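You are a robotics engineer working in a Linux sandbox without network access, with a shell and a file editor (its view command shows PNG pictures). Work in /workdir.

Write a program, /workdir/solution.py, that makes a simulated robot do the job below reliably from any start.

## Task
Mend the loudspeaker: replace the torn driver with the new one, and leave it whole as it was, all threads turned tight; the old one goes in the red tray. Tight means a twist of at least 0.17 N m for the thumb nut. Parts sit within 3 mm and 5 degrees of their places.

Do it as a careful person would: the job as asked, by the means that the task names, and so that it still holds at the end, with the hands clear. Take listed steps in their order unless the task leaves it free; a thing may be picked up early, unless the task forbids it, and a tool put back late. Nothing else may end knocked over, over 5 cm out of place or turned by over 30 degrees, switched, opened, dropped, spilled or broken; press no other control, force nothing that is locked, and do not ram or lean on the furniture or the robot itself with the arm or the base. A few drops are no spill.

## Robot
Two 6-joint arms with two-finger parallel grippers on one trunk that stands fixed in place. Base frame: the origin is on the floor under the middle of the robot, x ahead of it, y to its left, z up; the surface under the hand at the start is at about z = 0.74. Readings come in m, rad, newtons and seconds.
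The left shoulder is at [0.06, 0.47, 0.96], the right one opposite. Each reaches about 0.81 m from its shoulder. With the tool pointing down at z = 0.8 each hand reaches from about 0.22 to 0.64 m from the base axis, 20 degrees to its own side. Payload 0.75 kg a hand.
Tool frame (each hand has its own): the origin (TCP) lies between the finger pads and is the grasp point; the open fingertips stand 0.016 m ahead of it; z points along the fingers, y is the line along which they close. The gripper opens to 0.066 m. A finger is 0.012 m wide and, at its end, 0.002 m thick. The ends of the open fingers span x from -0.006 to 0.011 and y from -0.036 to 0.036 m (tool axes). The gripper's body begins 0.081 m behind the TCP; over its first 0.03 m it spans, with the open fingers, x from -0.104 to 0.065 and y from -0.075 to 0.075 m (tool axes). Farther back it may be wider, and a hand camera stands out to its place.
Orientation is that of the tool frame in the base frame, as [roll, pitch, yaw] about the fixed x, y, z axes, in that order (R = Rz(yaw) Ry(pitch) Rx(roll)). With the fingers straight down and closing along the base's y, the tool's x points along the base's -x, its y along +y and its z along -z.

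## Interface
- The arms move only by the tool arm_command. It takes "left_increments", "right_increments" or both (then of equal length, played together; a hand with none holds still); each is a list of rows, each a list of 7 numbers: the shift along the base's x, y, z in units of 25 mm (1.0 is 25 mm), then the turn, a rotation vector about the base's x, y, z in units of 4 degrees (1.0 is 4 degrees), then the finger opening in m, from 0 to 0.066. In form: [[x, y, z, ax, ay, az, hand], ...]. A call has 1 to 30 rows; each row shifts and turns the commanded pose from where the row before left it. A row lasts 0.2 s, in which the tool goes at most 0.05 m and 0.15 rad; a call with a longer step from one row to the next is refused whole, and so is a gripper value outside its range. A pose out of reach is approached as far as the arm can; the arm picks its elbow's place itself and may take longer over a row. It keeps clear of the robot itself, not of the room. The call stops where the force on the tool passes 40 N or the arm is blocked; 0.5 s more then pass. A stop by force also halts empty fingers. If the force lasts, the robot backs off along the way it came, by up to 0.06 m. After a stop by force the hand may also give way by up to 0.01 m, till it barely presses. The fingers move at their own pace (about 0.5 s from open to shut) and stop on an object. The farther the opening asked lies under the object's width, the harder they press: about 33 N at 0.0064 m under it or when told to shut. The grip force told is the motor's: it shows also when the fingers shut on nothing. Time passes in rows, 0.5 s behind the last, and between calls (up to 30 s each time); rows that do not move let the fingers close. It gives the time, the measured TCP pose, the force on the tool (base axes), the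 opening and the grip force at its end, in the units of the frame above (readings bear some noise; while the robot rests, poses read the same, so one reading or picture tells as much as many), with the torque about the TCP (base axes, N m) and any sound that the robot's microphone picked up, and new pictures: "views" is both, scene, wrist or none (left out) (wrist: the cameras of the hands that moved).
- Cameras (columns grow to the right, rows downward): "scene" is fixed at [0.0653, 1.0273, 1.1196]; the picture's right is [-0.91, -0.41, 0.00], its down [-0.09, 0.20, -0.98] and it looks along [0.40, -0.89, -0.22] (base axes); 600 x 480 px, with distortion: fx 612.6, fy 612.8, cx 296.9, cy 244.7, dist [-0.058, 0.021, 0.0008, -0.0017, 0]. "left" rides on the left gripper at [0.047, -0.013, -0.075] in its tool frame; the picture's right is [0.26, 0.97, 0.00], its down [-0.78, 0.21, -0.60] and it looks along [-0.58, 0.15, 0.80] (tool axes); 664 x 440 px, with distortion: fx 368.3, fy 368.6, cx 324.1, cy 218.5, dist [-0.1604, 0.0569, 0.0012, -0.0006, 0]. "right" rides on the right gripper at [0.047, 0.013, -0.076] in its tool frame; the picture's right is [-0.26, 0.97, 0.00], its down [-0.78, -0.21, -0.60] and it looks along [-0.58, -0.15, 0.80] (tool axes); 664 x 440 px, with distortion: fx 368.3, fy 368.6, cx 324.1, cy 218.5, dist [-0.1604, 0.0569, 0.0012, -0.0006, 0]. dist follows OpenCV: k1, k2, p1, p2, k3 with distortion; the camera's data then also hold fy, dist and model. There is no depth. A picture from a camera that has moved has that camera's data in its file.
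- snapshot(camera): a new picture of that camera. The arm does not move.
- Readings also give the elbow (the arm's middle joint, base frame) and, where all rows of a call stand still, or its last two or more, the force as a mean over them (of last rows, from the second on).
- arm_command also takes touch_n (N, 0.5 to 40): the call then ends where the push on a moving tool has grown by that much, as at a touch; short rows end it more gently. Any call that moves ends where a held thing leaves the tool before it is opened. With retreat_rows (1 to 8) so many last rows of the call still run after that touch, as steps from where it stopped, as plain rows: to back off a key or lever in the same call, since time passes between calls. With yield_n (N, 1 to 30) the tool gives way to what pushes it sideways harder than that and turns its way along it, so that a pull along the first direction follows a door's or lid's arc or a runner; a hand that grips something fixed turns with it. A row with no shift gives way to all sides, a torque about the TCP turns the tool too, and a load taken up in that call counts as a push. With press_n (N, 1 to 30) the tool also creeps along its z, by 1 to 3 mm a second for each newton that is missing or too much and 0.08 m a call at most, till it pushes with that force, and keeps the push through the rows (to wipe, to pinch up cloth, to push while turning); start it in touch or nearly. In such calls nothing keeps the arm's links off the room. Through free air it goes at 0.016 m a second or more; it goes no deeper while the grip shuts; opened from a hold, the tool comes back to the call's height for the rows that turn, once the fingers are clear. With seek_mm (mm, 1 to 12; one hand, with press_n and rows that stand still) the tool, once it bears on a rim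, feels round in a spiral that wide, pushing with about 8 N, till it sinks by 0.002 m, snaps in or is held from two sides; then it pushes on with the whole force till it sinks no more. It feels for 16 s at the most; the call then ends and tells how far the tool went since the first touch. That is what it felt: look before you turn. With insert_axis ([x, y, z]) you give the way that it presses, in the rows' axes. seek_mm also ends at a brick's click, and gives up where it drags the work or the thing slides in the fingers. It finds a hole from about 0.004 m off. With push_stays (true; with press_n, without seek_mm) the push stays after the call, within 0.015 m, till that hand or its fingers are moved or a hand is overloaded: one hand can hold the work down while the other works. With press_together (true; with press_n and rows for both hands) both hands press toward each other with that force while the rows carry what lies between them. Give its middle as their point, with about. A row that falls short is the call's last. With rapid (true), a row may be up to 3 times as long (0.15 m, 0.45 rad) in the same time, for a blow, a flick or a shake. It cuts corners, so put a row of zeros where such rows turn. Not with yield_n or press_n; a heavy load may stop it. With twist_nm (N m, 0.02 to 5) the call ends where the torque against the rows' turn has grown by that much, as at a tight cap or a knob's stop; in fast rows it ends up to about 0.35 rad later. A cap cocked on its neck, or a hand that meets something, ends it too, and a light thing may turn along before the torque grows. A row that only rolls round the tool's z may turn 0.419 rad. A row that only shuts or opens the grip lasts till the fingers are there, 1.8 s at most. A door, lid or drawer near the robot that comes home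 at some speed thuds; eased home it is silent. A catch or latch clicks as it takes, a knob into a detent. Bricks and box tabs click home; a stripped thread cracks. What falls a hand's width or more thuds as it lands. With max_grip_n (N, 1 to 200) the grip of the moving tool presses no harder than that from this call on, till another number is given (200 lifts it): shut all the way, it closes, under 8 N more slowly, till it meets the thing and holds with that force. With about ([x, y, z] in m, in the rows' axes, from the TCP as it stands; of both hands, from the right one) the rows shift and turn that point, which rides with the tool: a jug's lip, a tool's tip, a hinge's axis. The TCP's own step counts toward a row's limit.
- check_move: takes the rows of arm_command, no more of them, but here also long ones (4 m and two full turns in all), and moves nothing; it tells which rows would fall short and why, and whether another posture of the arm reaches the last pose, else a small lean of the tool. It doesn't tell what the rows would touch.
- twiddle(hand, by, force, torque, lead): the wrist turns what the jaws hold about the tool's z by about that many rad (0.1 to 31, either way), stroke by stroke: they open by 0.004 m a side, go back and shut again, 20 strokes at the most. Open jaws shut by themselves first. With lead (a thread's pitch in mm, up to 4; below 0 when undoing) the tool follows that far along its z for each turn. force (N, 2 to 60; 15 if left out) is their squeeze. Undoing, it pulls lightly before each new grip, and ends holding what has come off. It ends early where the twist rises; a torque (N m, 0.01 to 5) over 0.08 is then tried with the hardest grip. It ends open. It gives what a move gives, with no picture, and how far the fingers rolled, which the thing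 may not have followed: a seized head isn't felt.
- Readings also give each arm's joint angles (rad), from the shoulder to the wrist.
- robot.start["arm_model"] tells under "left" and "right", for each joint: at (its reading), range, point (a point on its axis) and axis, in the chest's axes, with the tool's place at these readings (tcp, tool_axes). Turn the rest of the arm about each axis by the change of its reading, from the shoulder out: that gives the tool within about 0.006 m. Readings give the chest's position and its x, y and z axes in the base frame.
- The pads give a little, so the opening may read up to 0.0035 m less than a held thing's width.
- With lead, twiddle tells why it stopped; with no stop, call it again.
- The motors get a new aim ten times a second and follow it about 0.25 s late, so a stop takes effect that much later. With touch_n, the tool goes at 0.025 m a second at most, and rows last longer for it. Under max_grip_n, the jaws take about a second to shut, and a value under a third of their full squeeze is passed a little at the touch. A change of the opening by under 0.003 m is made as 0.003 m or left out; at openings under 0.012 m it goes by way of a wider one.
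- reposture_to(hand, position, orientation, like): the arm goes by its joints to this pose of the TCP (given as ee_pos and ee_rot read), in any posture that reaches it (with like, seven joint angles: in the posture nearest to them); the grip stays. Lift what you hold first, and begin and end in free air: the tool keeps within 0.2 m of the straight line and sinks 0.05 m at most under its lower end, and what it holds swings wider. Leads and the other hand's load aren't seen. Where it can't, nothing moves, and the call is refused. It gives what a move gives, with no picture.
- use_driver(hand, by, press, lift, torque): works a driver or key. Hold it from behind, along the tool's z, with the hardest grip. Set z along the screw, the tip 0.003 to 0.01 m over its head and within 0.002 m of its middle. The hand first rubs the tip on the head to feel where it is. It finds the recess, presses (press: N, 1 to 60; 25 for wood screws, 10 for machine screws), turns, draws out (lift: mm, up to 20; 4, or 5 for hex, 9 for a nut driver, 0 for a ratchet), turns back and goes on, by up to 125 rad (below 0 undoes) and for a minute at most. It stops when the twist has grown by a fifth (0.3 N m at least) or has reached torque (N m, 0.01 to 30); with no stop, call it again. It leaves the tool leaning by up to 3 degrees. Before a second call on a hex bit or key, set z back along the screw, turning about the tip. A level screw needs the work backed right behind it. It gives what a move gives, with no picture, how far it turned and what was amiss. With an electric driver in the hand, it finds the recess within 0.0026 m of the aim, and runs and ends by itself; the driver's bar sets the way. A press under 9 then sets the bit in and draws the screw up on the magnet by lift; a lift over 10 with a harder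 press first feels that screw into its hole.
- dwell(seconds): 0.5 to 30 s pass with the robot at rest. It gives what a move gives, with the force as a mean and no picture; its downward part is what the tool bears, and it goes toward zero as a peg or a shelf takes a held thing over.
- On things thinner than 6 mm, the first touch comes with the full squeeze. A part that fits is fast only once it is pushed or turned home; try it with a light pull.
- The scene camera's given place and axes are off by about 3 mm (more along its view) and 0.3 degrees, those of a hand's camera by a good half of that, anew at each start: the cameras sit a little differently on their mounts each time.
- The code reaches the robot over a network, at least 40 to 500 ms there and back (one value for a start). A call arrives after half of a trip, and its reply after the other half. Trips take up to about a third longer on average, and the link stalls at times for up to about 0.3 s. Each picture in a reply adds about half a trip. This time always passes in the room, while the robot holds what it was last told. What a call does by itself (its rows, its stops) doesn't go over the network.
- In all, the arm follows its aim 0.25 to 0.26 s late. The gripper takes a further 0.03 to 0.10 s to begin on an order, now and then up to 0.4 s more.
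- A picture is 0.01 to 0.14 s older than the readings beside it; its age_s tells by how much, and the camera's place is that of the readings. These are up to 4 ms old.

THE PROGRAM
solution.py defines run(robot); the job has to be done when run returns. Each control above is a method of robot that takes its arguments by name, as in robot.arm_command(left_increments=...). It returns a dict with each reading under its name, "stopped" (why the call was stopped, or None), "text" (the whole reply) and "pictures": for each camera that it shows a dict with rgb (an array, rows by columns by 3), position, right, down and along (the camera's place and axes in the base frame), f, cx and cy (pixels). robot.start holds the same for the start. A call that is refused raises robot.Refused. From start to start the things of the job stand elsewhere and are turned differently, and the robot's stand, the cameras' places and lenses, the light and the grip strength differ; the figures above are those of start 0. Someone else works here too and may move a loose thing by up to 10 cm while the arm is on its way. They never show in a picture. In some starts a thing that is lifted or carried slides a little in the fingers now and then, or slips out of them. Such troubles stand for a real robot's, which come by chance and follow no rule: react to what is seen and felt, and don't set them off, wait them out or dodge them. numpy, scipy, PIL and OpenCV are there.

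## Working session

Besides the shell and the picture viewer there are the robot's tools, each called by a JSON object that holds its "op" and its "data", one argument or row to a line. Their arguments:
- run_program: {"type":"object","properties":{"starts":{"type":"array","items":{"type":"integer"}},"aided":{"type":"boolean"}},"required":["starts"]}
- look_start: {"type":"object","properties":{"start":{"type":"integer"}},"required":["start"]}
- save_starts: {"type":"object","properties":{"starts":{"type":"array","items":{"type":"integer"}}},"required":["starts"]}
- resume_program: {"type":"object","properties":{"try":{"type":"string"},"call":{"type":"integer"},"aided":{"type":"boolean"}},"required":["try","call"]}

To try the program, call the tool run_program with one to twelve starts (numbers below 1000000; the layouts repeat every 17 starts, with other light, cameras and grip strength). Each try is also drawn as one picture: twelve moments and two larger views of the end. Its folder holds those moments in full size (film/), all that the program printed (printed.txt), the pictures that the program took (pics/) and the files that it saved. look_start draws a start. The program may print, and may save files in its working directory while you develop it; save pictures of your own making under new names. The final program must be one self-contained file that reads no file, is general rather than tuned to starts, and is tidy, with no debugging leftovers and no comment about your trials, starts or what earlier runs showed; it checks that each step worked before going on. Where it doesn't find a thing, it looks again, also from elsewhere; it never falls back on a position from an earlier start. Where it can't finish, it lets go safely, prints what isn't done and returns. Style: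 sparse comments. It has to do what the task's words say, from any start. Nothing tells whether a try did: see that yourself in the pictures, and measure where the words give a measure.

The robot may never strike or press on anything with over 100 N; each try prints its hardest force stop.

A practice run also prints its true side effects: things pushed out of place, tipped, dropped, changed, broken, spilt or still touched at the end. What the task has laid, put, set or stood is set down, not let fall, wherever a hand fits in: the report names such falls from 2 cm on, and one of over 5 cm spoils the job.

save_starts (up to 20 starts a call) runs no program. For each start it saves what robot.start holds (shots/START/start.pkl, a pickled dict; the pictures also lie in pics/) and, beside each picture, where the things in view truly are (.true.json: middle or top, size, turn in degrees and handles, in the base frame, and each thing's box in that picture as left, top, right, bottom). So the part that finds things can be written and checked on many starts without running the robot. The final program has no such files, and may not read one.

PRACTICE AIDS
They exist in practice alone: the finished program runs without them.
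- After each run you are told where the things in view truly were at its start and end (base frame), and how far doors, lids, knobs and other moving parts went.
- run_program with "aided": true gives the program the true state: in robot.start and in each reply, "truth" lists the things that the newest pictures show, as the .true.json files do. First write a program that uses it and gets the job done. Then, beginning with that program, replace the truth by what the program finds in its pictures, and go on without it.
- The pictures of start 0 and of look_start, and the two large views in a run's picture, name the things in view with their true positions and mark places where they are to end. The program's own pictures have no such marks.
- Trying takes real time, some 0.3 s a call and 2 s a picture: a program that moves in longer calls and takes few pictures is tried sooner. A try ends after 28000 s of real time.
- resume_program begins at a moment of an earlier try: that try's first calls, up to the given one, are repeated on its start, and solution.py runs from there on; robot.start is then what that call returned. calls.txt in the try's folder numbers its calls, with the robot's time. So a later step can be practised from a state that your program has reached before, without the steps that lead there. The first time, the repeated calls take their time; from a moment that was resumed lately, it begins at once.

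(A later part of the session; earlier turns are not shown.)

```bash
cd /workdir && ls && wc -l src/*.py && cat src/f_job.py
```

```text
__pycache__
build.py
ctx.sh
dev.py
e1.py
ed.py
geo0.py
harness.py
kin0.py
last.sh
lg.sh
lib.py
mont.py
pics
rep.py
replay.py
runs
sb.sh
seq.py
shots
sm.sh
solution.py
sp.sh
src
src_034
src_038
start0
stops.sh
t1.py
t10.py
t11.py
t12.py
t13.py
t14.py
t15.py
t16.py
t17.py
t18.py
t19.py
t2.py
t20.py
t21.py
t22.py
t3.py
t30.py
t31.py
t32.py
t33.py
t4.py
t5.py
t6.py
t7.py
t8.py
t9.py
tab.py
v
viz.py
   82 src/a_geom.py
  243 src/b_shapes.py
  361 src/c_vision.py
  410 src/d_arm.py
  187 src/e_bench.py
  594 src/f_job.py
 1877 total


# ---------------------------------------------------------------- moving the parts

CLEAR = (STUD_TOP + 15) * MM
ABOVE_ALL = 0.08


class Handling(Bench):

    def __init__(self, robot):
        super().__init__(robot)
        self.working = None

    def nearer_arm(self, place):
        return min(self.arms, key=lambda arm: np.linalg.norm(place - arm.chain.shoulder) + 0.005 * arm.sign)

    def rise(self, arm):
        """Lifts a hand straight up, till it is above all on the cabinet."""
        height = self.cabinet[2, 3] + ABOVE_ALL - arm.tool()[2, 3]
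        if height > 0.008:
            arm.move(arm.within_reach(shifted(arm.tool(), Z * height), 13 * MM), pace=0.015)

    def rest(self, arm):
        self.rise(arm)
        arm.reposture(pose((0.27, 0.40 * arm.sign, 1.02), pointing(-0.3 * arm.sign)))

    def use(self, arm):
        """Gets the other hand out of the way."""
        if self.working is not arm:
            self.rest(self.arms[self.arms[0] is arm])
        self.working = arm

    def travel(self, arm, target, opening=None):
        arm.regain_aim()
        arm.move(target, opening, pace=0.035)

    def view(self, arm, place, distance):
        """A picture of a place from above, with that place clear of the fingers."""
        self.use(arm)
        self.rise(arm)
        point = apply(arm.mount(), unit(np.array([0, -0.25, 1])) * distance)
        lean = min(arm.lean_for(place, point, 0.04), 40 * DEG)
        target = holding(place, pointing(arm.chain.azimuth(place), lean), point)
        target[2, 3] = max(target[2, 3], self.cabinet[2, 3] + ABOVE_ALL)
        self.travel(arm, arm.within_reach(target, 0.03), OPEN)
        return self.look(arm)

    def views_round(self, near):
        """Places on the table round a point, each with a picture of it."""
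        for x, y in (0, 0), (-0.1, 0), (0, -0.17), (0, 0.17), (0.12, 0), (0, -0.35), (0, 0.35):
            place = np.array([near[0] + x, near[1] + y, self.table_height])
            yield place, self.view(self.nearer_arm(place), place, 0.3)

    def search(self, part):
        """Looks for a part round its last place, from one side after the other."""
        self.put(part, "lost", self.place_of(part))
        near = np.r_[part.where[:2, 3], self.cabinet[2, 3]]
        if np.linalg.norm(near - self.cabinet[:3, 3]) < 0.12:
            if self.spot(self.view(self.nearer_arm(near), near, 0.17), part, near, 0.16):
                return
        if not any(self.spot(picture, part, place, 0.16) for place, picture in self.views_round(near)):
            raise Trouble(f"the {part.name} is not to be found")

    def search_cabinet(self):
        if not any(self.find_cabinet(picture, place, 0.13) for place, picture in self.views_round(self.cabinet[:3, 3])):
            raise Trouble("the loudspeaker is not to be found")

    def search_tray(self):
        pictures, views = [self.scene()], self.views_round(self.cabinet[:3, 3])
        self.find_tray(pictures)
        while self.tray.on == "lost":
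            _, picture = next(views, (None, None))
            if picture is None:
                raise Trouble("the red tray is not to be found")
            pictures.insert(0, picture)
            self.find_tray(pictures)

    # ------------------------------------------------------------ choosing a grasp

    def route(self, part, where, on):
        """The poses by which a part leaves that place."""
        above = shifted(where, Z * (self.cabinet[2, 3] + CLEAR - where[2, 3]))
        if part.foot and on == "studs":
            return [above, shifted(above, self.cabinet[:3, :3] @ [-0.035, 0, part.foot])]
        return [shifted(above, Z * part.foot)]

    def clearance(self, part, tool, opening):
        points = apply(tool, hand_points(opening))
        return min(shape.gap(apply(inv(where), points)) for shape, where in self.things(but=part))

    def best_end(self, arm, part, grasp, where, on, yaws):
        """The cost and the pose of the best of the ways in which a part may be turned at one end of a carry."""
        options = []
        for yaw in yaws:
            turned = where @ level((0, 0, 0), yaw)
            tools = [p @ grasp for p in [turned, *self.route(part, turned, on)]]
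            slack = min(map(arm.chain.slack, tools)) / MM
            if slack > 7:
                off = wrap(heading_of(tools[0]) - arm.chain.azimuth(where[:3, 3]))
                load = max(arm.chain.load(tool, part.foot > 0) for tool in tools)
                bend = min(map(arm.chain.bend, np.linspace(*tools[:2], 4))) / DEG
                strain = 0.3 * max(35 - slack, 0) + 5 * max(15 - slack, 0) + 400 * max(load - EASY_LOAD, 0)
                options.append((3 * off ** 2 + strain + 0.1 * max(28 - bend, 0) ** 2, turned))
        best = np.inf, None
        for cost, turned in sorted(options, key=lambda option: option[0]):
            if cost < best[0]:
                gap = self.clearance(part, turned @ grasp, part.width + 0.012)
                cost += 8 * max(6 - gap / MM, 0) if gap > -MM else np.inf
                best = min(best, (cost, turned), key=lambda option: option[0])
        return best

    def best_goal(self, arm, part, grasp, goal, on):
        step = 180 if on == "studs" and not part.round else 15
        return self.best_end(arm, part, grasp, goal, on, np.arange(0, 360, step) * DEG)

    def choose_grasp(self, arm, part, goal, on):
        """The cost of the best carry with that arm, the tool's pose on the part, and the part's yaw at first."""
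        place = self.place_of(part)
        source = level(place[:3, 3], yaw_of(place))
        yaws = np.arange(0, 360, 15 if part.round else 180) * DEG
        best = np.inf, None, None
        for lean in range(0, 54, 2):
            for heading in part.headings * -arm.sign if lean < best[0] else []:
                grasp = holding(part.hold, pointing(heading, lean * DEG))
                cost, turned = self.best_end(arm, part, grasp, source, part.on, yaws)
                cost += lean + (10 * abs(heading) if on == "studs" else 0)
                if cost < best[0]:
                    cost += self.best_goal(arm, part, grasp, goal, on)[0]
                    best = min(best, (cost, grasp, yaw_of(turned)), key=lambda option: option[0])
        return best

    # ------------------------------------------------------------ picking and placing

    def upright(self, part, yaw):
        """Where the part stands, counted as turned by about that yaw."""
        place = self.place_of(part)
        return level(place[:3, 3], yaw if part.round else yaw + wrap(yaw_of(place) - yaw, np.pi))

    def watch(self, arm, part):
        picture = self.look(arm)
        if part.on is not arm:
            if not part.seen:
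                raise Trouble(f"the {part.name} is not where it should be")
        elif not arm.holds(part):
            raise Trouble(f"the {part.name} has left the fingers")
        elif part.share < 0.5:
            sure, where = self.seek(picture, part, self.place_of(part), SLID)
            if sure > max(part.share + 0.1, 0.4):
                self.put(part, arm, where)

    def seize(self, arm, part, grasp, yaw):
        above = self.route(part, self.upright(part, yaw), part.on)[0]
        self.travel(arm, above @ grasp, part.width + 0.016)
        if above[2, 3] - self.place_of(part)[2, 3] > 0.07:
            self.look(arm)
            self.travel(arm, shifted(self.upright(part, yaw) @ grasp, Z * 0.035))
        self.watch(arm, part)
        target = self.upright(part, yaw) @ grasp
        arm.settle(shifted(target, Z * (arm.tool()[2, 3] - target[2, 3])), PAD, (2, 2, 2, 2, 2, 10), tries=3)
        arm.opening = part.width + 0.012
        arm.sink(target, short=1.5 * MM)
        arm.settle(target, PAD, (1.5, 1.5, 1.5, 1.3, 1.3, 2.5), tries=4)
        arm.grip(0.0)
        if not arm.holds(part):
            raise Trouble(f"the fingers missed the {part.name}")

    def pick(self, arm, part, grasp, yaw):
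        self.seize(arm, part, grasp, yaw)
        on, source = part.on, self.upright(part, yaw)
        if on == "table" and part.store is None:
            part.store = source
        self.put(part, arm, source)
        part.where[1, 3] -= apply(part.where, part.hold)[1]
        arm.laden = part.foot > 0
        self.lift(arm, part, source, on)

    def lift(self, arm, part, source, on):
        above, *onward = self.route(part, source, on)
        for _ in range(5):
            if on == "studs":
                arm.climb(self.tool_for(part, above), part.where[:3, 3])
                self.jostled()
            else:
                arm.move(self.tool_for(part, above), pace=0.02)
            self.watch(arm, part)
            if apply(self.place_of(part), part.holes)[:, 2].min() > above[2, 3] - 6 * MM:
                break
        else:
            raise Trouble(f"the {part.name} would not come free")
        for where in onward:
            arm.move(self.tool_for(part, where))

    def bring(self, arm, part, goal, on):
        for where in self.route(part, goal, on)[::-1]:
            self.travel(arm, self.tool_for(part, where))
        self.watch(arm, part)

    def tool_for(self, part, where):
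        """The tool's pose that puts the held part there. The turn of a round part about its axis doesn't count."""
        target = where @ inv(part.where)
        if part.round:
            target = where @ level((0, 0, 0), yaw_of(where) - heading_of(target)) @ inv(part.where)
        return target

    def let_go(self, arm, part, on):
        self.put(part, on, self.place_of(part))
        arm.laden = False
        arm.rows([arm.eased()] * 3, [0.0] + [part.width + 0.012] * 2)
        self.jostled()

    def withdraw(self, arm, part):
        height = self.cabinet[2, 3] + CLEAR - self.place_of(part)[2, 3]
        arm.move(shifted(arm.tool(), Z * (0.04 if height > 0.07 else height)), pace=0.012)
        self.watch(arm, part)
        self.rise(arm)

    def set_down(self, part, on, place, yaw):
        arm, goal = part.on, level(place[:3, 3], yaw)
        if on == "table":
            self.travel(arm, shifted(self.tool_for(part, goal), Z * 0.02))
        short = 0.6 * MM if on == "baffle" else -12 * MM
        if arm.sink(self.tool_for(part, goal), part.where[:3, 3], short) and on == "table":
            raise Trouble(f"there is nothing under the {part.name}")
        self.let_go(arm, part, on)
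        self.withdraw(arm, part)

    def height_of(self, part):
        """How high the highest of the part's holes is above the baffle."""
        return apply(inv(self.cabinet) @ self.place_of(part), part.holes)[:, 2].max()

    def slip_on(self, part, yaw, end):
        """Puts a held part over the studs, lowers it to that height and lets go."""
        arm = part.on

        def at(height):
            return self.tool_for(part, level(apply(self.cabinet, np.r_[part.seat[:2, 3], height]), yaw))

        def entered():
            return self.height_of(part) < (STUD_TOP - 2.5) * MM

        turns = (1.5, 1.5, 5) if part.round else (1, 1, 0.4)
        for _ in range(6):
            point = part.where[:3, 3]
            arm.settle(at(CLEAR), point, (*turns, 2, 2, 5), tries=3)
            arm.sink(at(STUD_TOP * MM), point, 6 * MM, (*turns, 1.2, 1.2, 1.5))
            self.watch(arm, part)
            point = part.where[:3, 3]
            over = shifted(at(STUD_TOP * MM), arm.rise()[1] * 4 * MM)
            for _ in range(6):
                if entered() or arm.settle(over, point, (*turns, 0.7, 0.7, 3), tries=1):
                    break
            for depth in 4 * MM, 8 * MM:
                free = arm.sink(at(STUD_TOP * MM), point, -depth, (*turns, 0.9, 0.9, 1.5))
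                self.jostled()
                self.watch(arm, part)
                if entered() or not free:
                    break
            if entered():
                break
            arm.climb(at(CLEAR), part.where[:3, 3])
            self.watch(arm, part)
        else:
            raise Trouble(f"the {part.name} would not go over the studs")
        arm.sink(at(end), part.where[:3, 3], 0.6 * MM, None)
        self.let_go(arm, part, "studs")

    def best_carry(self, part, goal, on, arms=None):
        nearer = self.nearer_arm((self.place_of(part) + goal)[:3, 3] / 2)
        options = [(*self.choose_grasp(arm, part, goal, on), arm) for arm in arms or self.arms]
        return min(options, key=lambda option: option[0] + 3 * (option[3] is not nearer))

    def fetch(self, part, on, place, arms=None):
        """Brings a part above a place, which a function gives in the base frame. Gives its yaw there."""
        if not part.held:
            cost, grasp, yaw, arm = self.best_carry(part, place(), on, arms)
            if cost == np.inf:
                raise Trouble(f"the {part.name} is out of reach")
            self.use(arm)
            self.pick(arm, part, grasp, yaw)
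        goal = self.best_goal(part.on, part, self.tool_for(part, np.eye(4)), place(), on)[1]
        if goal is None:
            raise Trouble(f"the {part.name} cannot be brought to its place")
        self.bring(part.on, part, goal, on)
        return yaw_of(goal)


# ---------------------------------------------------------------- the job

THREAD, PITCH = 6.3 * MM, 1 * MM
TIGHT = 0.31
ATTEMPTS = 5
HARD_CARRY = 100
AROUND_NUT, NUT_GRIP = 36 * MM, 11 * MM
ON_AXIS = np.array([0, 0, 11]) * MM
SPOTS = np.array([(-52, 67), (-70, 28), (38, 70), (69, 38)]) * MM


class Job(Handling):

    def nut_arm(self, nut):
        return self.nearer_arm((self.cabinet @ nut.seat)[:3, 3])

    def turns_from_seat(self, nut):
        return (nut.where[2, 3] - nut.seat[2, 3]) / PITCH

    def turned(self, nut, by):
        nut.where[2, 3] = np.clip(nut.where[2, 3] - by / (2 * np.pi) * PITCH, nut.seat[2, 3], nut.seat[2, 3] + THREAD)
        self.jostled()

    def on_nut(self, arm, nut, above=0.0):
        """The tool's pose round a nut, in the middle of a stroke."""
        centre = apply(self.cabinet, nut.seat[:3, 3]) + Z * (NUT_GRIP + 0.5 * PITCH * self.turns_from_seat(nut))
        heading, lean = arm.chain.azimuth(centre), arm.lean_for(centre, ON_AXIS, 20 * MM)
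        if lean > 25 * DEG:
            raise Trouble(f"the {nut.name} is out of reach")
        outward = np.interp(lean, [0, 12 * DEG], [0.5 * MM, 1.6 * MM]) - 0.4 * above
        return holding(centre + turn(Z * heading) @ [outward, 0, above], pointing(heading, lean), ON_AXIS)

    def swing(self, arm, nut):
        """How far the wrist may roll either way: the pads of a leaning hand turn askew as it rolls."""
        lean = np.arccos(-self.on_nut(arm, nut)[2, 2].clip(-1, 1))
        return np.arcsin(min(5 * DEG / (lean + 1e-6), 0.86))

    def reach_nut(self, arm, nut):
        self.use(arm)
        if np.linalg.norm(arm.miss(self.on_nut(arm, nut))[0]) > 0.012:
            self.travel(arm, self.on_nut(arm, nut, 0.05), 0.04)
            self.watch(arm, nut)
            self.travel(arm, self.on_nut(arm, nut, 0.018))
            self.watch(arm, nut)
            arm.move(self.on_nut(arm, nut), pace=0.01)
            self.watch(arm, nut)

    def wind_to(self, arm, nut, angle):
        """Centres the open fingers on a nut, with the wrist rolled to that angle."""
        target = self.on_nut(arm, nut)
        if np.linalg.norm(arm.miss(target, ON_AXIS)[0][:2]) > 7 * MM:
            raise Trouble(f"the fingers are off the {nut.name}")
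        arm.regain_aim()
        if abs(angle - arm.q[5]) > 0.1:
            arm.rows(arm.rolled(angle - arm.q[5], arm.eased()))
        target = target @ level((0, 0, 0), yaw_of(inv(target) @ arm.tool()))
        limits = np.array([3, 3, 5, 1.4, 1.4, 2.6 + 0.4 * self.turns_from_seat(nut)])
        for leeway in 1, 1.2, 1.4, 1.4:
            if leeway > 1 or np.linalg.norm(arm.miss(target)[1]) > 2.5 * DEG:
                arm.move(target, pace=0.01)
            if arm.settle(target, ON_AXIS, limits * leeway, tries=3):
                return
        raise Trouble(f"the fingers would not settle round the {nut.name}")

    def spin(self, arm, nut, by):
        """Turns a nut toward that angle, clockwise, by as many strokes as fit in one call. Gives the turns made."""
        swing = self.swing(arm, nut)
        half = np.clip(by / 2, -swing, swing)
        self.wind_to(arm, nut, -half)
        start = arm.eased()
        there = arm.rolled(2 * half, start)
        aims = [start] * 2 + there + there[-1:] + arm.rolled(-2 * half, there[-1])
        shut = 0.0 if by < 0 and self.turns_from_seat(nut) < 0.4 else nut.width - 4 * MM
        openings = [AROUND_NUT] + [shut] * (1 + len(there)) + [AROUND_NUT] * (1 + len(there))
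        count = min(30 // len(aims), round(by / half / 2))
        arm.rows(aims * count, openings * count)
        self.turned(nut, 2 * half * count)
        self.watch(arm, nut)
        return abs(half) * count / np.pi

    def undo(self, nut):
        arm = self.nut_arm(nut)
        self.reach_nut(arm, nut)
        near_top = 0.0
        for _ in range(50):
            high = self.turns_from_seat(nut) > 4.7
            near_top += high * self.spin(arm, nut, -2 * np.pi)
            if high and near_top > 2.3:
                self.wind_to(arm, nut, 0)
                return self.rise(arm)
        raise Trouble(f"the {nut.name} would not come off")

    def tighten(self, arm, nut):
        """One slow stroke, feeling the twist at each step. Tells whether the full twist was reached."""
        swing = self.swing(arm, nut)
        self.wind_to(arm, nut, -swing)
        arm.grip(0.0)
        twists, tight = [0.08] * 5, False
        while not tight and arm.holds(nut) and arm.q[5] < swing + np.interp(twists[-1], [0.08, 0.2], [0, 0.3]):
            step = np.interp(twists[-1], [0.06, 0.1, TIGHT - 0.03, TIGHT + 0.03], [0.25, 0.16, 0.06, 0.01])
            arm.rows(arm.rolled(step, arm.aim))
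            twists.append(arm.torque[2])
            tight = np.mean(twists[-2:]) > TIGHT or np.mean(twists[-5:]) > TIGHT - 0.05
        arm.grip(AROUND_NUT)
        self.turned(nut, arm.q[5] + swing)
        self.watch(arm, nut)
        return tight

    def do_up(self, nut):
        arm = self.nut_arm(nut)
        self.reach_nut(arm, nut)
        for _ in range(50):
            left = self.turns_from_seat(nut) - 0.45
            if left > 0.1:
                self.spin(arm, nut, left * 2 * np.pi)
            elif self.tighten(arm, nut) and self.turns_from_seat(nut) < 0.8:
                return self.rise(arm)
        raise Trouble(f"the {nut.name} would not turn tight")

    # ------------------------------------------------------------ the steps

    def survey(self):
        start = self.robot.start
        scene = Picture(start["pictures"]["scene"])
        for arm in self.arms:
            arm.calibrate_mount(arm.picture(start))
        if self.find_cabinet(scene, self.cabinet[:3, 3], 0.25):
            pictures = [self.look(arm, arm.picture(start)) for arm in self.arms]
        else:
            self.search_cabinet()
            pictures = [self.look(self.working)]
        self.find_tray(pictures + [scene])
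        if not any(self.spot(p, self.new, p.camera[:3, 3] + 0.15 * X, 0.3) for p in pictures[::-1]):
            self.put(self.new, "lost", self.cabinet)

    def park(self, part):
        """Stands a nut or a sleeve on the baffle, in the first free spot on its hand's side."""
        arm = part.on if part.held else self.nearer_arm(self.place_of(part)[:3, 3])
        others = [other.where[:3, 3] for other in self.parts if other.on == "baffle"]
        spots = [np.array([x, y * side, 0]) for side in (arm.sign, -arm.sign) for x, y in SPOTS]
        spot = pose(next(s for s in spots if all(np.linalg.norm(s - other) > 0.035 for other in others)))
        yaw = self.fetch(part, "baffle", lambda: self.cabinet @ spot, [arm])
        self.set_down(part, "baffle", self.cabinet @ spot, yaw)

    def put_aside(self, part, arms=None):
        """Stands a part at its store, its place on the table."""
        self.set_down(part, "table", part.store, self.fetch(part, "table", lambda: part.store, arms))

    def bare_spot(self, arm, part, places, cost):
        """Views places on the table till a spot shows at which the cost, a function of the free room, is finite."""
        away = np.abs(MAP - self.cabinet[:3, 3])
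        row = (away[..., 0] < 0.1) & (away[..., 1] < 0.6)
        pictures = []
        for x, y in places:
            pictures.append(self.view(arm, np.array([x, y, self.table_height]), 0.38))
            costs = cost(free_room(pictures, self.table_height, row))
            if costs.min() < np.inf:
                return pose(MAP.reshape(-1, 3)[costs.argmin()] + Z * (self.table_height + part.foot))

    def spot_aside(self, arm, part):
        middle, out = self.cabinet[:3, 3], arm.chain.distances(MAP)
        near = np.where((out > 0.24) & (out < 0.5), 0.2 * np.abs(MAP - middle).sum(2), np.inf)
        places = [(middle[0] - 0.03, middle[1] + aside * arm.sign) for aside in (0.48, 0.3, 0.62)]
        return self.bare_spot(arm, part, places, lambda room: np.where(room > 0.095, near - room.clip(0, 0.13), np.inf))

    def spot_between(self, arm, part):
        far = np.maximum(*(each.chain.distances(MAP) for each in self.arms))
        beside = np.linalg.norm((np.abs(apply(inv(self.cabinet), MAP)[..., :2]) - CABINET_HALF).clip(0), axis=2)
        cost = np.where((far < 0.65) & (beside > 0.08), far - 0.5 * beside, np.inf)
        places = [(self.cabinet[0, 3] - 0.1, y * arm.sign) for y in (0.05, -0.05, 0.15)]
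        return self.bare_spot(arm, part, places, lambda room: np.where(room > 0.04, cost - 0.5 * room, np.inf))

    def take_off_nut(self, nut):
        if nut.on == "studs":
            self.undo(nut)
        if nut.on != "baffle":
            self.park(nut)

    def take_off_sleeve(self, sleeve):
        if sleeve.on != "baffle":
            self.park(sleeve)

    def take_off_guard(self, guard):
        first = self.nearer_arm(self.cabinet[:3, 3] - 0.02 * Y)
        for arm in sorted(self.arms, key=lambda arm: arm is not first):
            if guard.store is None:
                guard.store = self.spot_aside(arm, guard)
        if guard.store is None:
            raise Trouble("there is no room on the table for the guard")
        if guard.on != "table":
            self.put_aside(guard, [self.nearer_arm(guard.store[:3, 3])])

    def tray_place(self):
        return pose(np.r_[self.tray.where[:2, 3], self.table_height + TRAY_FLOOR + self.torn.foot])

    def hand_over(self, torn):
        """Where no arm can bear the torn driver all the way, one stands it on the table for the other."""
        self.search_tray()
        if torn.held or self.best_carry(torn, self.tray_place(), "table")[0] > HARD_CARRY:
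            if torn.store is None:
                torn.store = self.spot_between(self.nearer_arm(self.tray.where[:3, 3]), torn)
            if torn.store is not None:
                self.put_aside(torn)

    def in_tray(self, part):
        place = apply(inv(self.tray.where), self.place_of(part)[:3, 3])
        return part.on == "table" and (np.abs(place[:2]) < TRAY_SIZE / 2 - 0.045).all()

    def discard(self, torn):
        if not self.in_tray(torn):
            yaw = self.fetch(torn, "table", self.tray_place)
            if self.find_tray([self.scene()]):
                yaw = self.fetch(torn, "table", self.tray_place)
            self.set_down(torn, "table", self.tray_place(), yaw)
            self.find_tray([self.scene()])
        if not self.in_tray(torn):
            raise Trouble("the torn driver is not in the tray")

    def seated(self, part):
        return part.on == "studs" and np.linalg.norm(part.where[:3, 3] - part.seat[:3, 3]) < 2.5 * MM

    def put_on(self, part):
        if part.on == "lost":
            self.search(part)
        if not self.seated(part):
            self.slip_on(part, self.fetch(part, "studs", lambda: self.cabinet @ part.seat), part.seat[2, 3])
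            self.withdraw(self.working, part)
        if not self.seated(part):
            raise Trouble(f"the {part.name} is not seated")

    def screw_on(self, nut):
        if nut.on != "studs":
            start = shifted(nut.seat, Z * THREAD)
            self.slip_on(nut, self.fetch(nut, "studs", lambda: self.cabinet @ start), start[2, 3])
        self.do_up(nut)

    def recover(self, part):
        """Gets the hand clear and finds out where the part has got to."""
        arm, place = self.working, self.place_of(part)
        if part.on is arm and arm.holds(part):
            over_seat = np.linalg.norm((place - self.cabinet @ part.seat)[:2, 3]) < 0.015
            return self.lift(arm, part, level(place[:3, 3], yaw_of(place)), "studs" if over_seat else "table")
        self.put(part, "lost", place)
        arm.laden = False
        arm.grip(part.width + 0.012)
        self.rise(arm)
        self.look(arm)
        if not self.cabinet_seen and np.linalg.norm(place[:3, 3] - self.cabinet[:3, 3]) < 0.15:
            self.search_cabinet()
            self.look(self.working)
        self.search(part)

    def insist(self, step, part):
        for attempt in range(ATTEMPTS):
            try:
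                if attempt:
                    self.recover(part)
                return step(part)
            except (Trouble, np.linalg.LinAlgError) as trouble:
                if attempt == ATTEMPTS - 1:
                    raise
                print(f"Trying again, as {trouble}")

    def empty_hand(self, part):
        """Sets a held part down: in its usual place if that can be done, else right where it is."""
        arm = part.on
        with suppress(Trouble):
            self.recover(part)
            (self.park if part.round else self.discard if part is self.torn else self.put_aside)(part)
        if part.held:
            with suppress(Trouble):
                arm.rows([shifted(arm.aim, -0.25 * Z)], touch_n=10)
            self.let_go(arm, part, "lost")

    def stand_clear(self):
        for part in self.parts:
            with suppress(Trouble):
                if part.held:
                    self.empty_hand(part)
        for arm in self.arms:
            for _ in range(3):
                with suppress(Trouble):
                    self.rest(arm)
                    break

    def steps(self):
        plan = [("take off", self.take_off_nut, self.nuts), ("take off", self.take_off_guard, [self.guard]),
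                ("take off", self.take_off_sleeve, self.sleeves), ("reach", self.hand_over, [self.torn]),
                ("discard", self.discard, [self.torn]),
                ("put on", self.put_on, [self.new, *self.sleeves[::-1], self.guard]),
                ("screw on", self.screw_on, self.nuts[::-1])]
        return [(f"{words} the {part.name}", step, part) for words, step, parts in plan for part in parts]


def run(robot):
    job = Job(robot)
    left = job.steps()
    try:
        job.survey()
        while left:
            job.insist(*left[0][1:])
            left.pop(0)
        print("The loudspeaker is mended and the torn driver is in the red tray.")
    except Exception as trouble:
        print(f"Stopped, as {trouble}. Not done: {', '.join(words for words, _, _ in left)}.")
    if job.working:
        job.stand_clear()
```

```bash
cd /workdir && cat src/e_bench.py
```

```text
# ---------------------------------------------------------------- what is where

WORK_AREA = np.array([0.47, 0, 0.74])
FIXED = spread(1e-3, 1e-3, 1e-3, 1e-3)
SEATED = spread(0.2, 0.7, 0.6, 0.2)
THREADED = spread(0.3, 0.1, 0.15, 0.6)
RESTING = spread(0.4, 2, 1.5, 0.4)
ON_TABLE = spread(0.8, 3, 4.5, 2.5)
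SLID = spread(6, 6, 5, 6)
GRIPPED = np.diag(np.r_[np.array([1.2, 5, 1.5]) * DEG, np.array([1.5, 0.5, 1.5]) * MM] ** 2)


class Part:
    """A loose part. Its pose is given in the frame of what carries it: "studs", "baffle", "table" or an arm."""

    def __init__(self, name, shape, seat=(0, 0, 0), hold=0, width=0, foot=0, holes=(0,), headings=None):
        self.name, self.shape = name, shape
        self.seat, self.hold, self.width = pose(np.array(seat) * MM), Z * hold * MM, width * MM
        self.foot, self.holes = foot * MM, np.outer(holes, Y) * MM
        self.round, self.headings = headings is None, np.array(headings or [0]) * DEG
        self.on, self.where = "studs", self.seat
        self.store = None
        self.share = self.sought = 0.0

    @property
    def held(self):
        return isinstance(self.on, Arm)

    @property
    def seen(self):
        return self.share > 0.4 and self.sought > 15


class Bench:
    """Keeps track of the cabinet and the parts through the hands' cameras."""

    def __init__(self, robot):
        self.robot = robot
        self.calibration = Calibration()
        self.calibration.set_cabinet(WORK_AREA + Z * CABINET_HEIGHT * MM, 0)
        self.arms = [Arm(robot, side, self.calibration) for side in ("left", "right")]
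        self.cabinet_shape = cabinet_shape()
        studs = {"left": STUD_Y, "right": -STUD_Y}
        nut, sleeve, driver = nut_shape(), sleeve_shape(), driver_shape()
        self.nuts = [Part(k + " nut", nut, (0, y, 31), 8, 25) for k, y in studs.items()]
        self.sleeves = [Part(k + " sleeve", sleeve, (0, y, 4), 12, 15) for k, y in studs.items()]
        ears = STUD_Y, -STUD_Y
        self.guard = Part("guard", guard_shape(), (0, 0, 26), 13, 31, 0, ears, [0])
        self.torn, self.new = (Part(k + " driver", driver, (0, 0, 0), 3, 20, DRIVER_FOOT, ears, headings)
                               for k, headings in (("torn", [0, 20, 30, 40, 50]), ("new", [10, 20, 30, 40])))
        self.tray = Part("red tray", tray_shape(), headings=[0])
        self.new.on = self.tray.on = "lost"
        self.parts = self.nuts + self.sleeves + [self.guard, self.torn, self.new, self.tray]
        self.cabinet_seen = False

    @property
    def cabinet(self):
        return self.calibration.cabinet()

    @property
    def table_height(self):
        return self.cabinet[2, 3] - CABINET_HEIGHT * MM

    def place_of(self, part):
        if part.held:
            return part.on.tool() @ part.where
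        return part.where if part.on in ("table", "lost") else self.cabinet @ part.where

    def jostled(self):
        self.calibration.loosen_cabinet(1.5 * MM, 1 * DEG)

    def look(self, arm, picture=None):
        """Takes a picture and corrects the calibration and the poses of all that it shows."""
        picture = picture or arm.picture()
        calibration = self.calibration
        expected = calibration.expect(lambda state: inv(arm.camera(state)) @ calibration.cabinet(state))
        fit = Fit()
        fit.add("camera", arm.camera(), FIXED)
        fit.add("cabinet", *expected[:2], self.cabinet_shape, on="camera")
        for part in self.parts:
            place, yaw = part.where[:3, 3], yaw_of(part.where)
            if part.on is arm:
                moved = adjoint(inv(part.where) @ pose(PAD))
                fit.add(part.name, inv(arm.mount()) @ part.where, moved @ GRIPPED @ moved.T, part.shape, on="camera")
            elif part.on == "studs":
                fit.add(part.name, level([*part.seat[:2, 3], place[2]], yaw), THREADED if part in self.nuts else SEATED,
                        part.shape, on="cabinet")
            elif part.on == "baffle":
                fit.add(part.name, level([*place[:2], part.foot], yaw), RESTING, part.shape, on="cabinet")
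            elif part.on == "table" and np.linalg.norm(place - arm.camera()[:3, 3]) < 0.33:
                fit.add(part.name, level(place, yaw), ON_TABLE, part.shape)
        fit.view(picture, "camera", fit.shapes)
        fit.solve()
        self.cabinet_seen = fit.support["cabinet"][0] > 25 and fit.share("cabinet") > 0.35
        if self.cabinet_seen:
            calibration.learn(expected, fit.between("camera", "cabinet"), fit.doubt("camera", "cabinet"))
        for part in self.parts:
            part.share = part.sought = 0.0
            if part.name in fit.poses:
                part.share, part.sought = fit.share(part.name), fit.support[part.name][1]
                if part.seen and part.on in ("studs", "baffle"):
                    part.where = fit.between("cabinet", part.name)
                elif part.seen:
                    part.where = (arm.mount() if part.on is arm else arm.camera()) @ fit.between("camera", part.name)
        picture.camera = arm.camera()
        return picture

    def scene(self):
        return Picture(self.robot.snapshot(camera="scene")["pictures"]["scene"])

    def things(self, but=None):
        """The shapes and poses of all that is known, but one part."""
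        return [(self.cabinet_shape, self.cabinet)] + [(part.shape, self.place_of(part)) for part in self.parts
                                                       if part is not but and part.on != "lost"]

    def seek(self, picture, part, where, doubt):
        """Looks for a part about a pose. Gives how sure that is, from 0 to 1, and the pose that fits."""
        fit = Fit()
        fit.add("camera", picture.camera, FIXED)
        for number, (shape, place) in enumerate(self.things(but=part)):
            fit.add(number, place, FIXED, shape)
        fit.add(part.name, where, doubt, part.shape)
        fit.view(picture, "camera", [part.name])
        fit.solve()
        found, sought = fit.support[part.name]
        return found / (sought + 10), fit.poses[part.name]

    def put(self, part, on, where):
        """Notes what carries a part, and its pose in the base frame."""
        part.on, part.where = on, np.eye(4)
        part.where = inv(self.place_of(part)) @ where

    def find_cabinet(self, picture, near, reach):
        """Looks for the cabinet, with what stands on it, within that reach of a place. Tells whether it was found."""
        middle = pose(np.r_[near[:2], self.cabinet[2, 3]])
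        found = [(-np.inf, 0, middle)]
        for rough in sweep(picture, self.cabinet_shape, middle, reach, np.arange(-40, 50, 10) * DEG, [], 3):
            for yaw in yaw_of(rough), wrap(yaw_of(rough) + np.pi / 2, np.pi):
                fit = Fit()
                fit.add("camera", picture.camera, FIXED)
                fit.add("cabinet", level(rough[:3, 3], yaw), spread(0.2, 4, 10, 2), self.cabinet_shape)
                for part in self.parts:
                    if part.on in ("studs", "baffle"):
                        fit.add(part.name, part.where, SEATED, part.shape, on="cabinet")
                fit.view(picture, "camera", fit.shapes)
                found.append((fit.solve(2), fit.share("cabinet"), fit.poses["cabinet"]))
        _, share, where = max(found, key=lambda f: f[0])
        if share > 0.3:
            self.calibration.set_cabinet(np.r_[where[:2, 3], middle[2, 3]], yaw_of(where))
        return share > 0.3

    def find_tray(self, pictures):
        """Finds the tray by its colour, then by its edges in the first picture. Tells whether it is in a new place."""
        yaws, scores = match_rectangle(redness(pictures, self.table_height + 0.02), TRAY_SIZE)
        best = np.unravel_index(scores.argmax(), scores.shape)
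        if scores[best] < 0.5:
            return False
        if self.tray.on == "table":
            near = np.linalg.norm(MAP - self.tray.where[:3, 3] * [1, 1, 0], axis=2) < 0.015
            if scores[:, near].max(initial=0) > scores[best] - 0.12:
                return False
        starts = [level(MAP[best[1:]] + Z * self.table_height, yaws[best[0]] + more) for more in (0, np.pi / 2)]
        sure, where = max((self.seek(pictures[0], self.tray, start, spread(0.3, 5, 12, 2)) for start in starts),
                          key=lambda f: f[0])
        self.put(self.tray, "table", where if sure > 0.35 else starts[0])
        return True

    def spot(self, picture, part, near, reach):
        """Looks for an upright part on the studs, the baffle and the table. Tells whether it was found."""
        things, cabinet = self.things(but=part), self.cabinet
        planes = [("table", level([*near[:2], self.table_height + part.foot]), reach)]
        planes += [("baffle", cabinet, 0.085)] * part.round
        coarse, fine = (np.arange(0, 1 if part.round else 180, step) * DEG for step in (60, 5))
        found = [(*self.seek(picture, part, cabinet @ part.seat, spread(1, 2, 1.5, 3)), "studs")]
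        for on, middle, reach in planes:
            for where in sweep(picture, part.shape, middle, reach, coarse, things, 3):
                if (np.abs(apply(inv(cabinet), where[:3, 3])[:2]).max() < 0.085) == (on == "baffle"):
                    for turned in sweep(picture, part.shape, where, 0, fine, things, 1):
                        found.append((*self.seek(picture, part, turned, spread(0.5, 4, 4, 2)), on))
        taken = [where[:3, 3] for shape, where in things if shape is part.shape]
        for sure, where, on in sorted(found, key=lambda f: -f[0]):
            if sure > 0.45 and all(np.linalg.norm(where[:3, 3] - place) > 0.6 * part.shape.size for place in taken):
                self.put(part, on, where)
                return True
        return False
```

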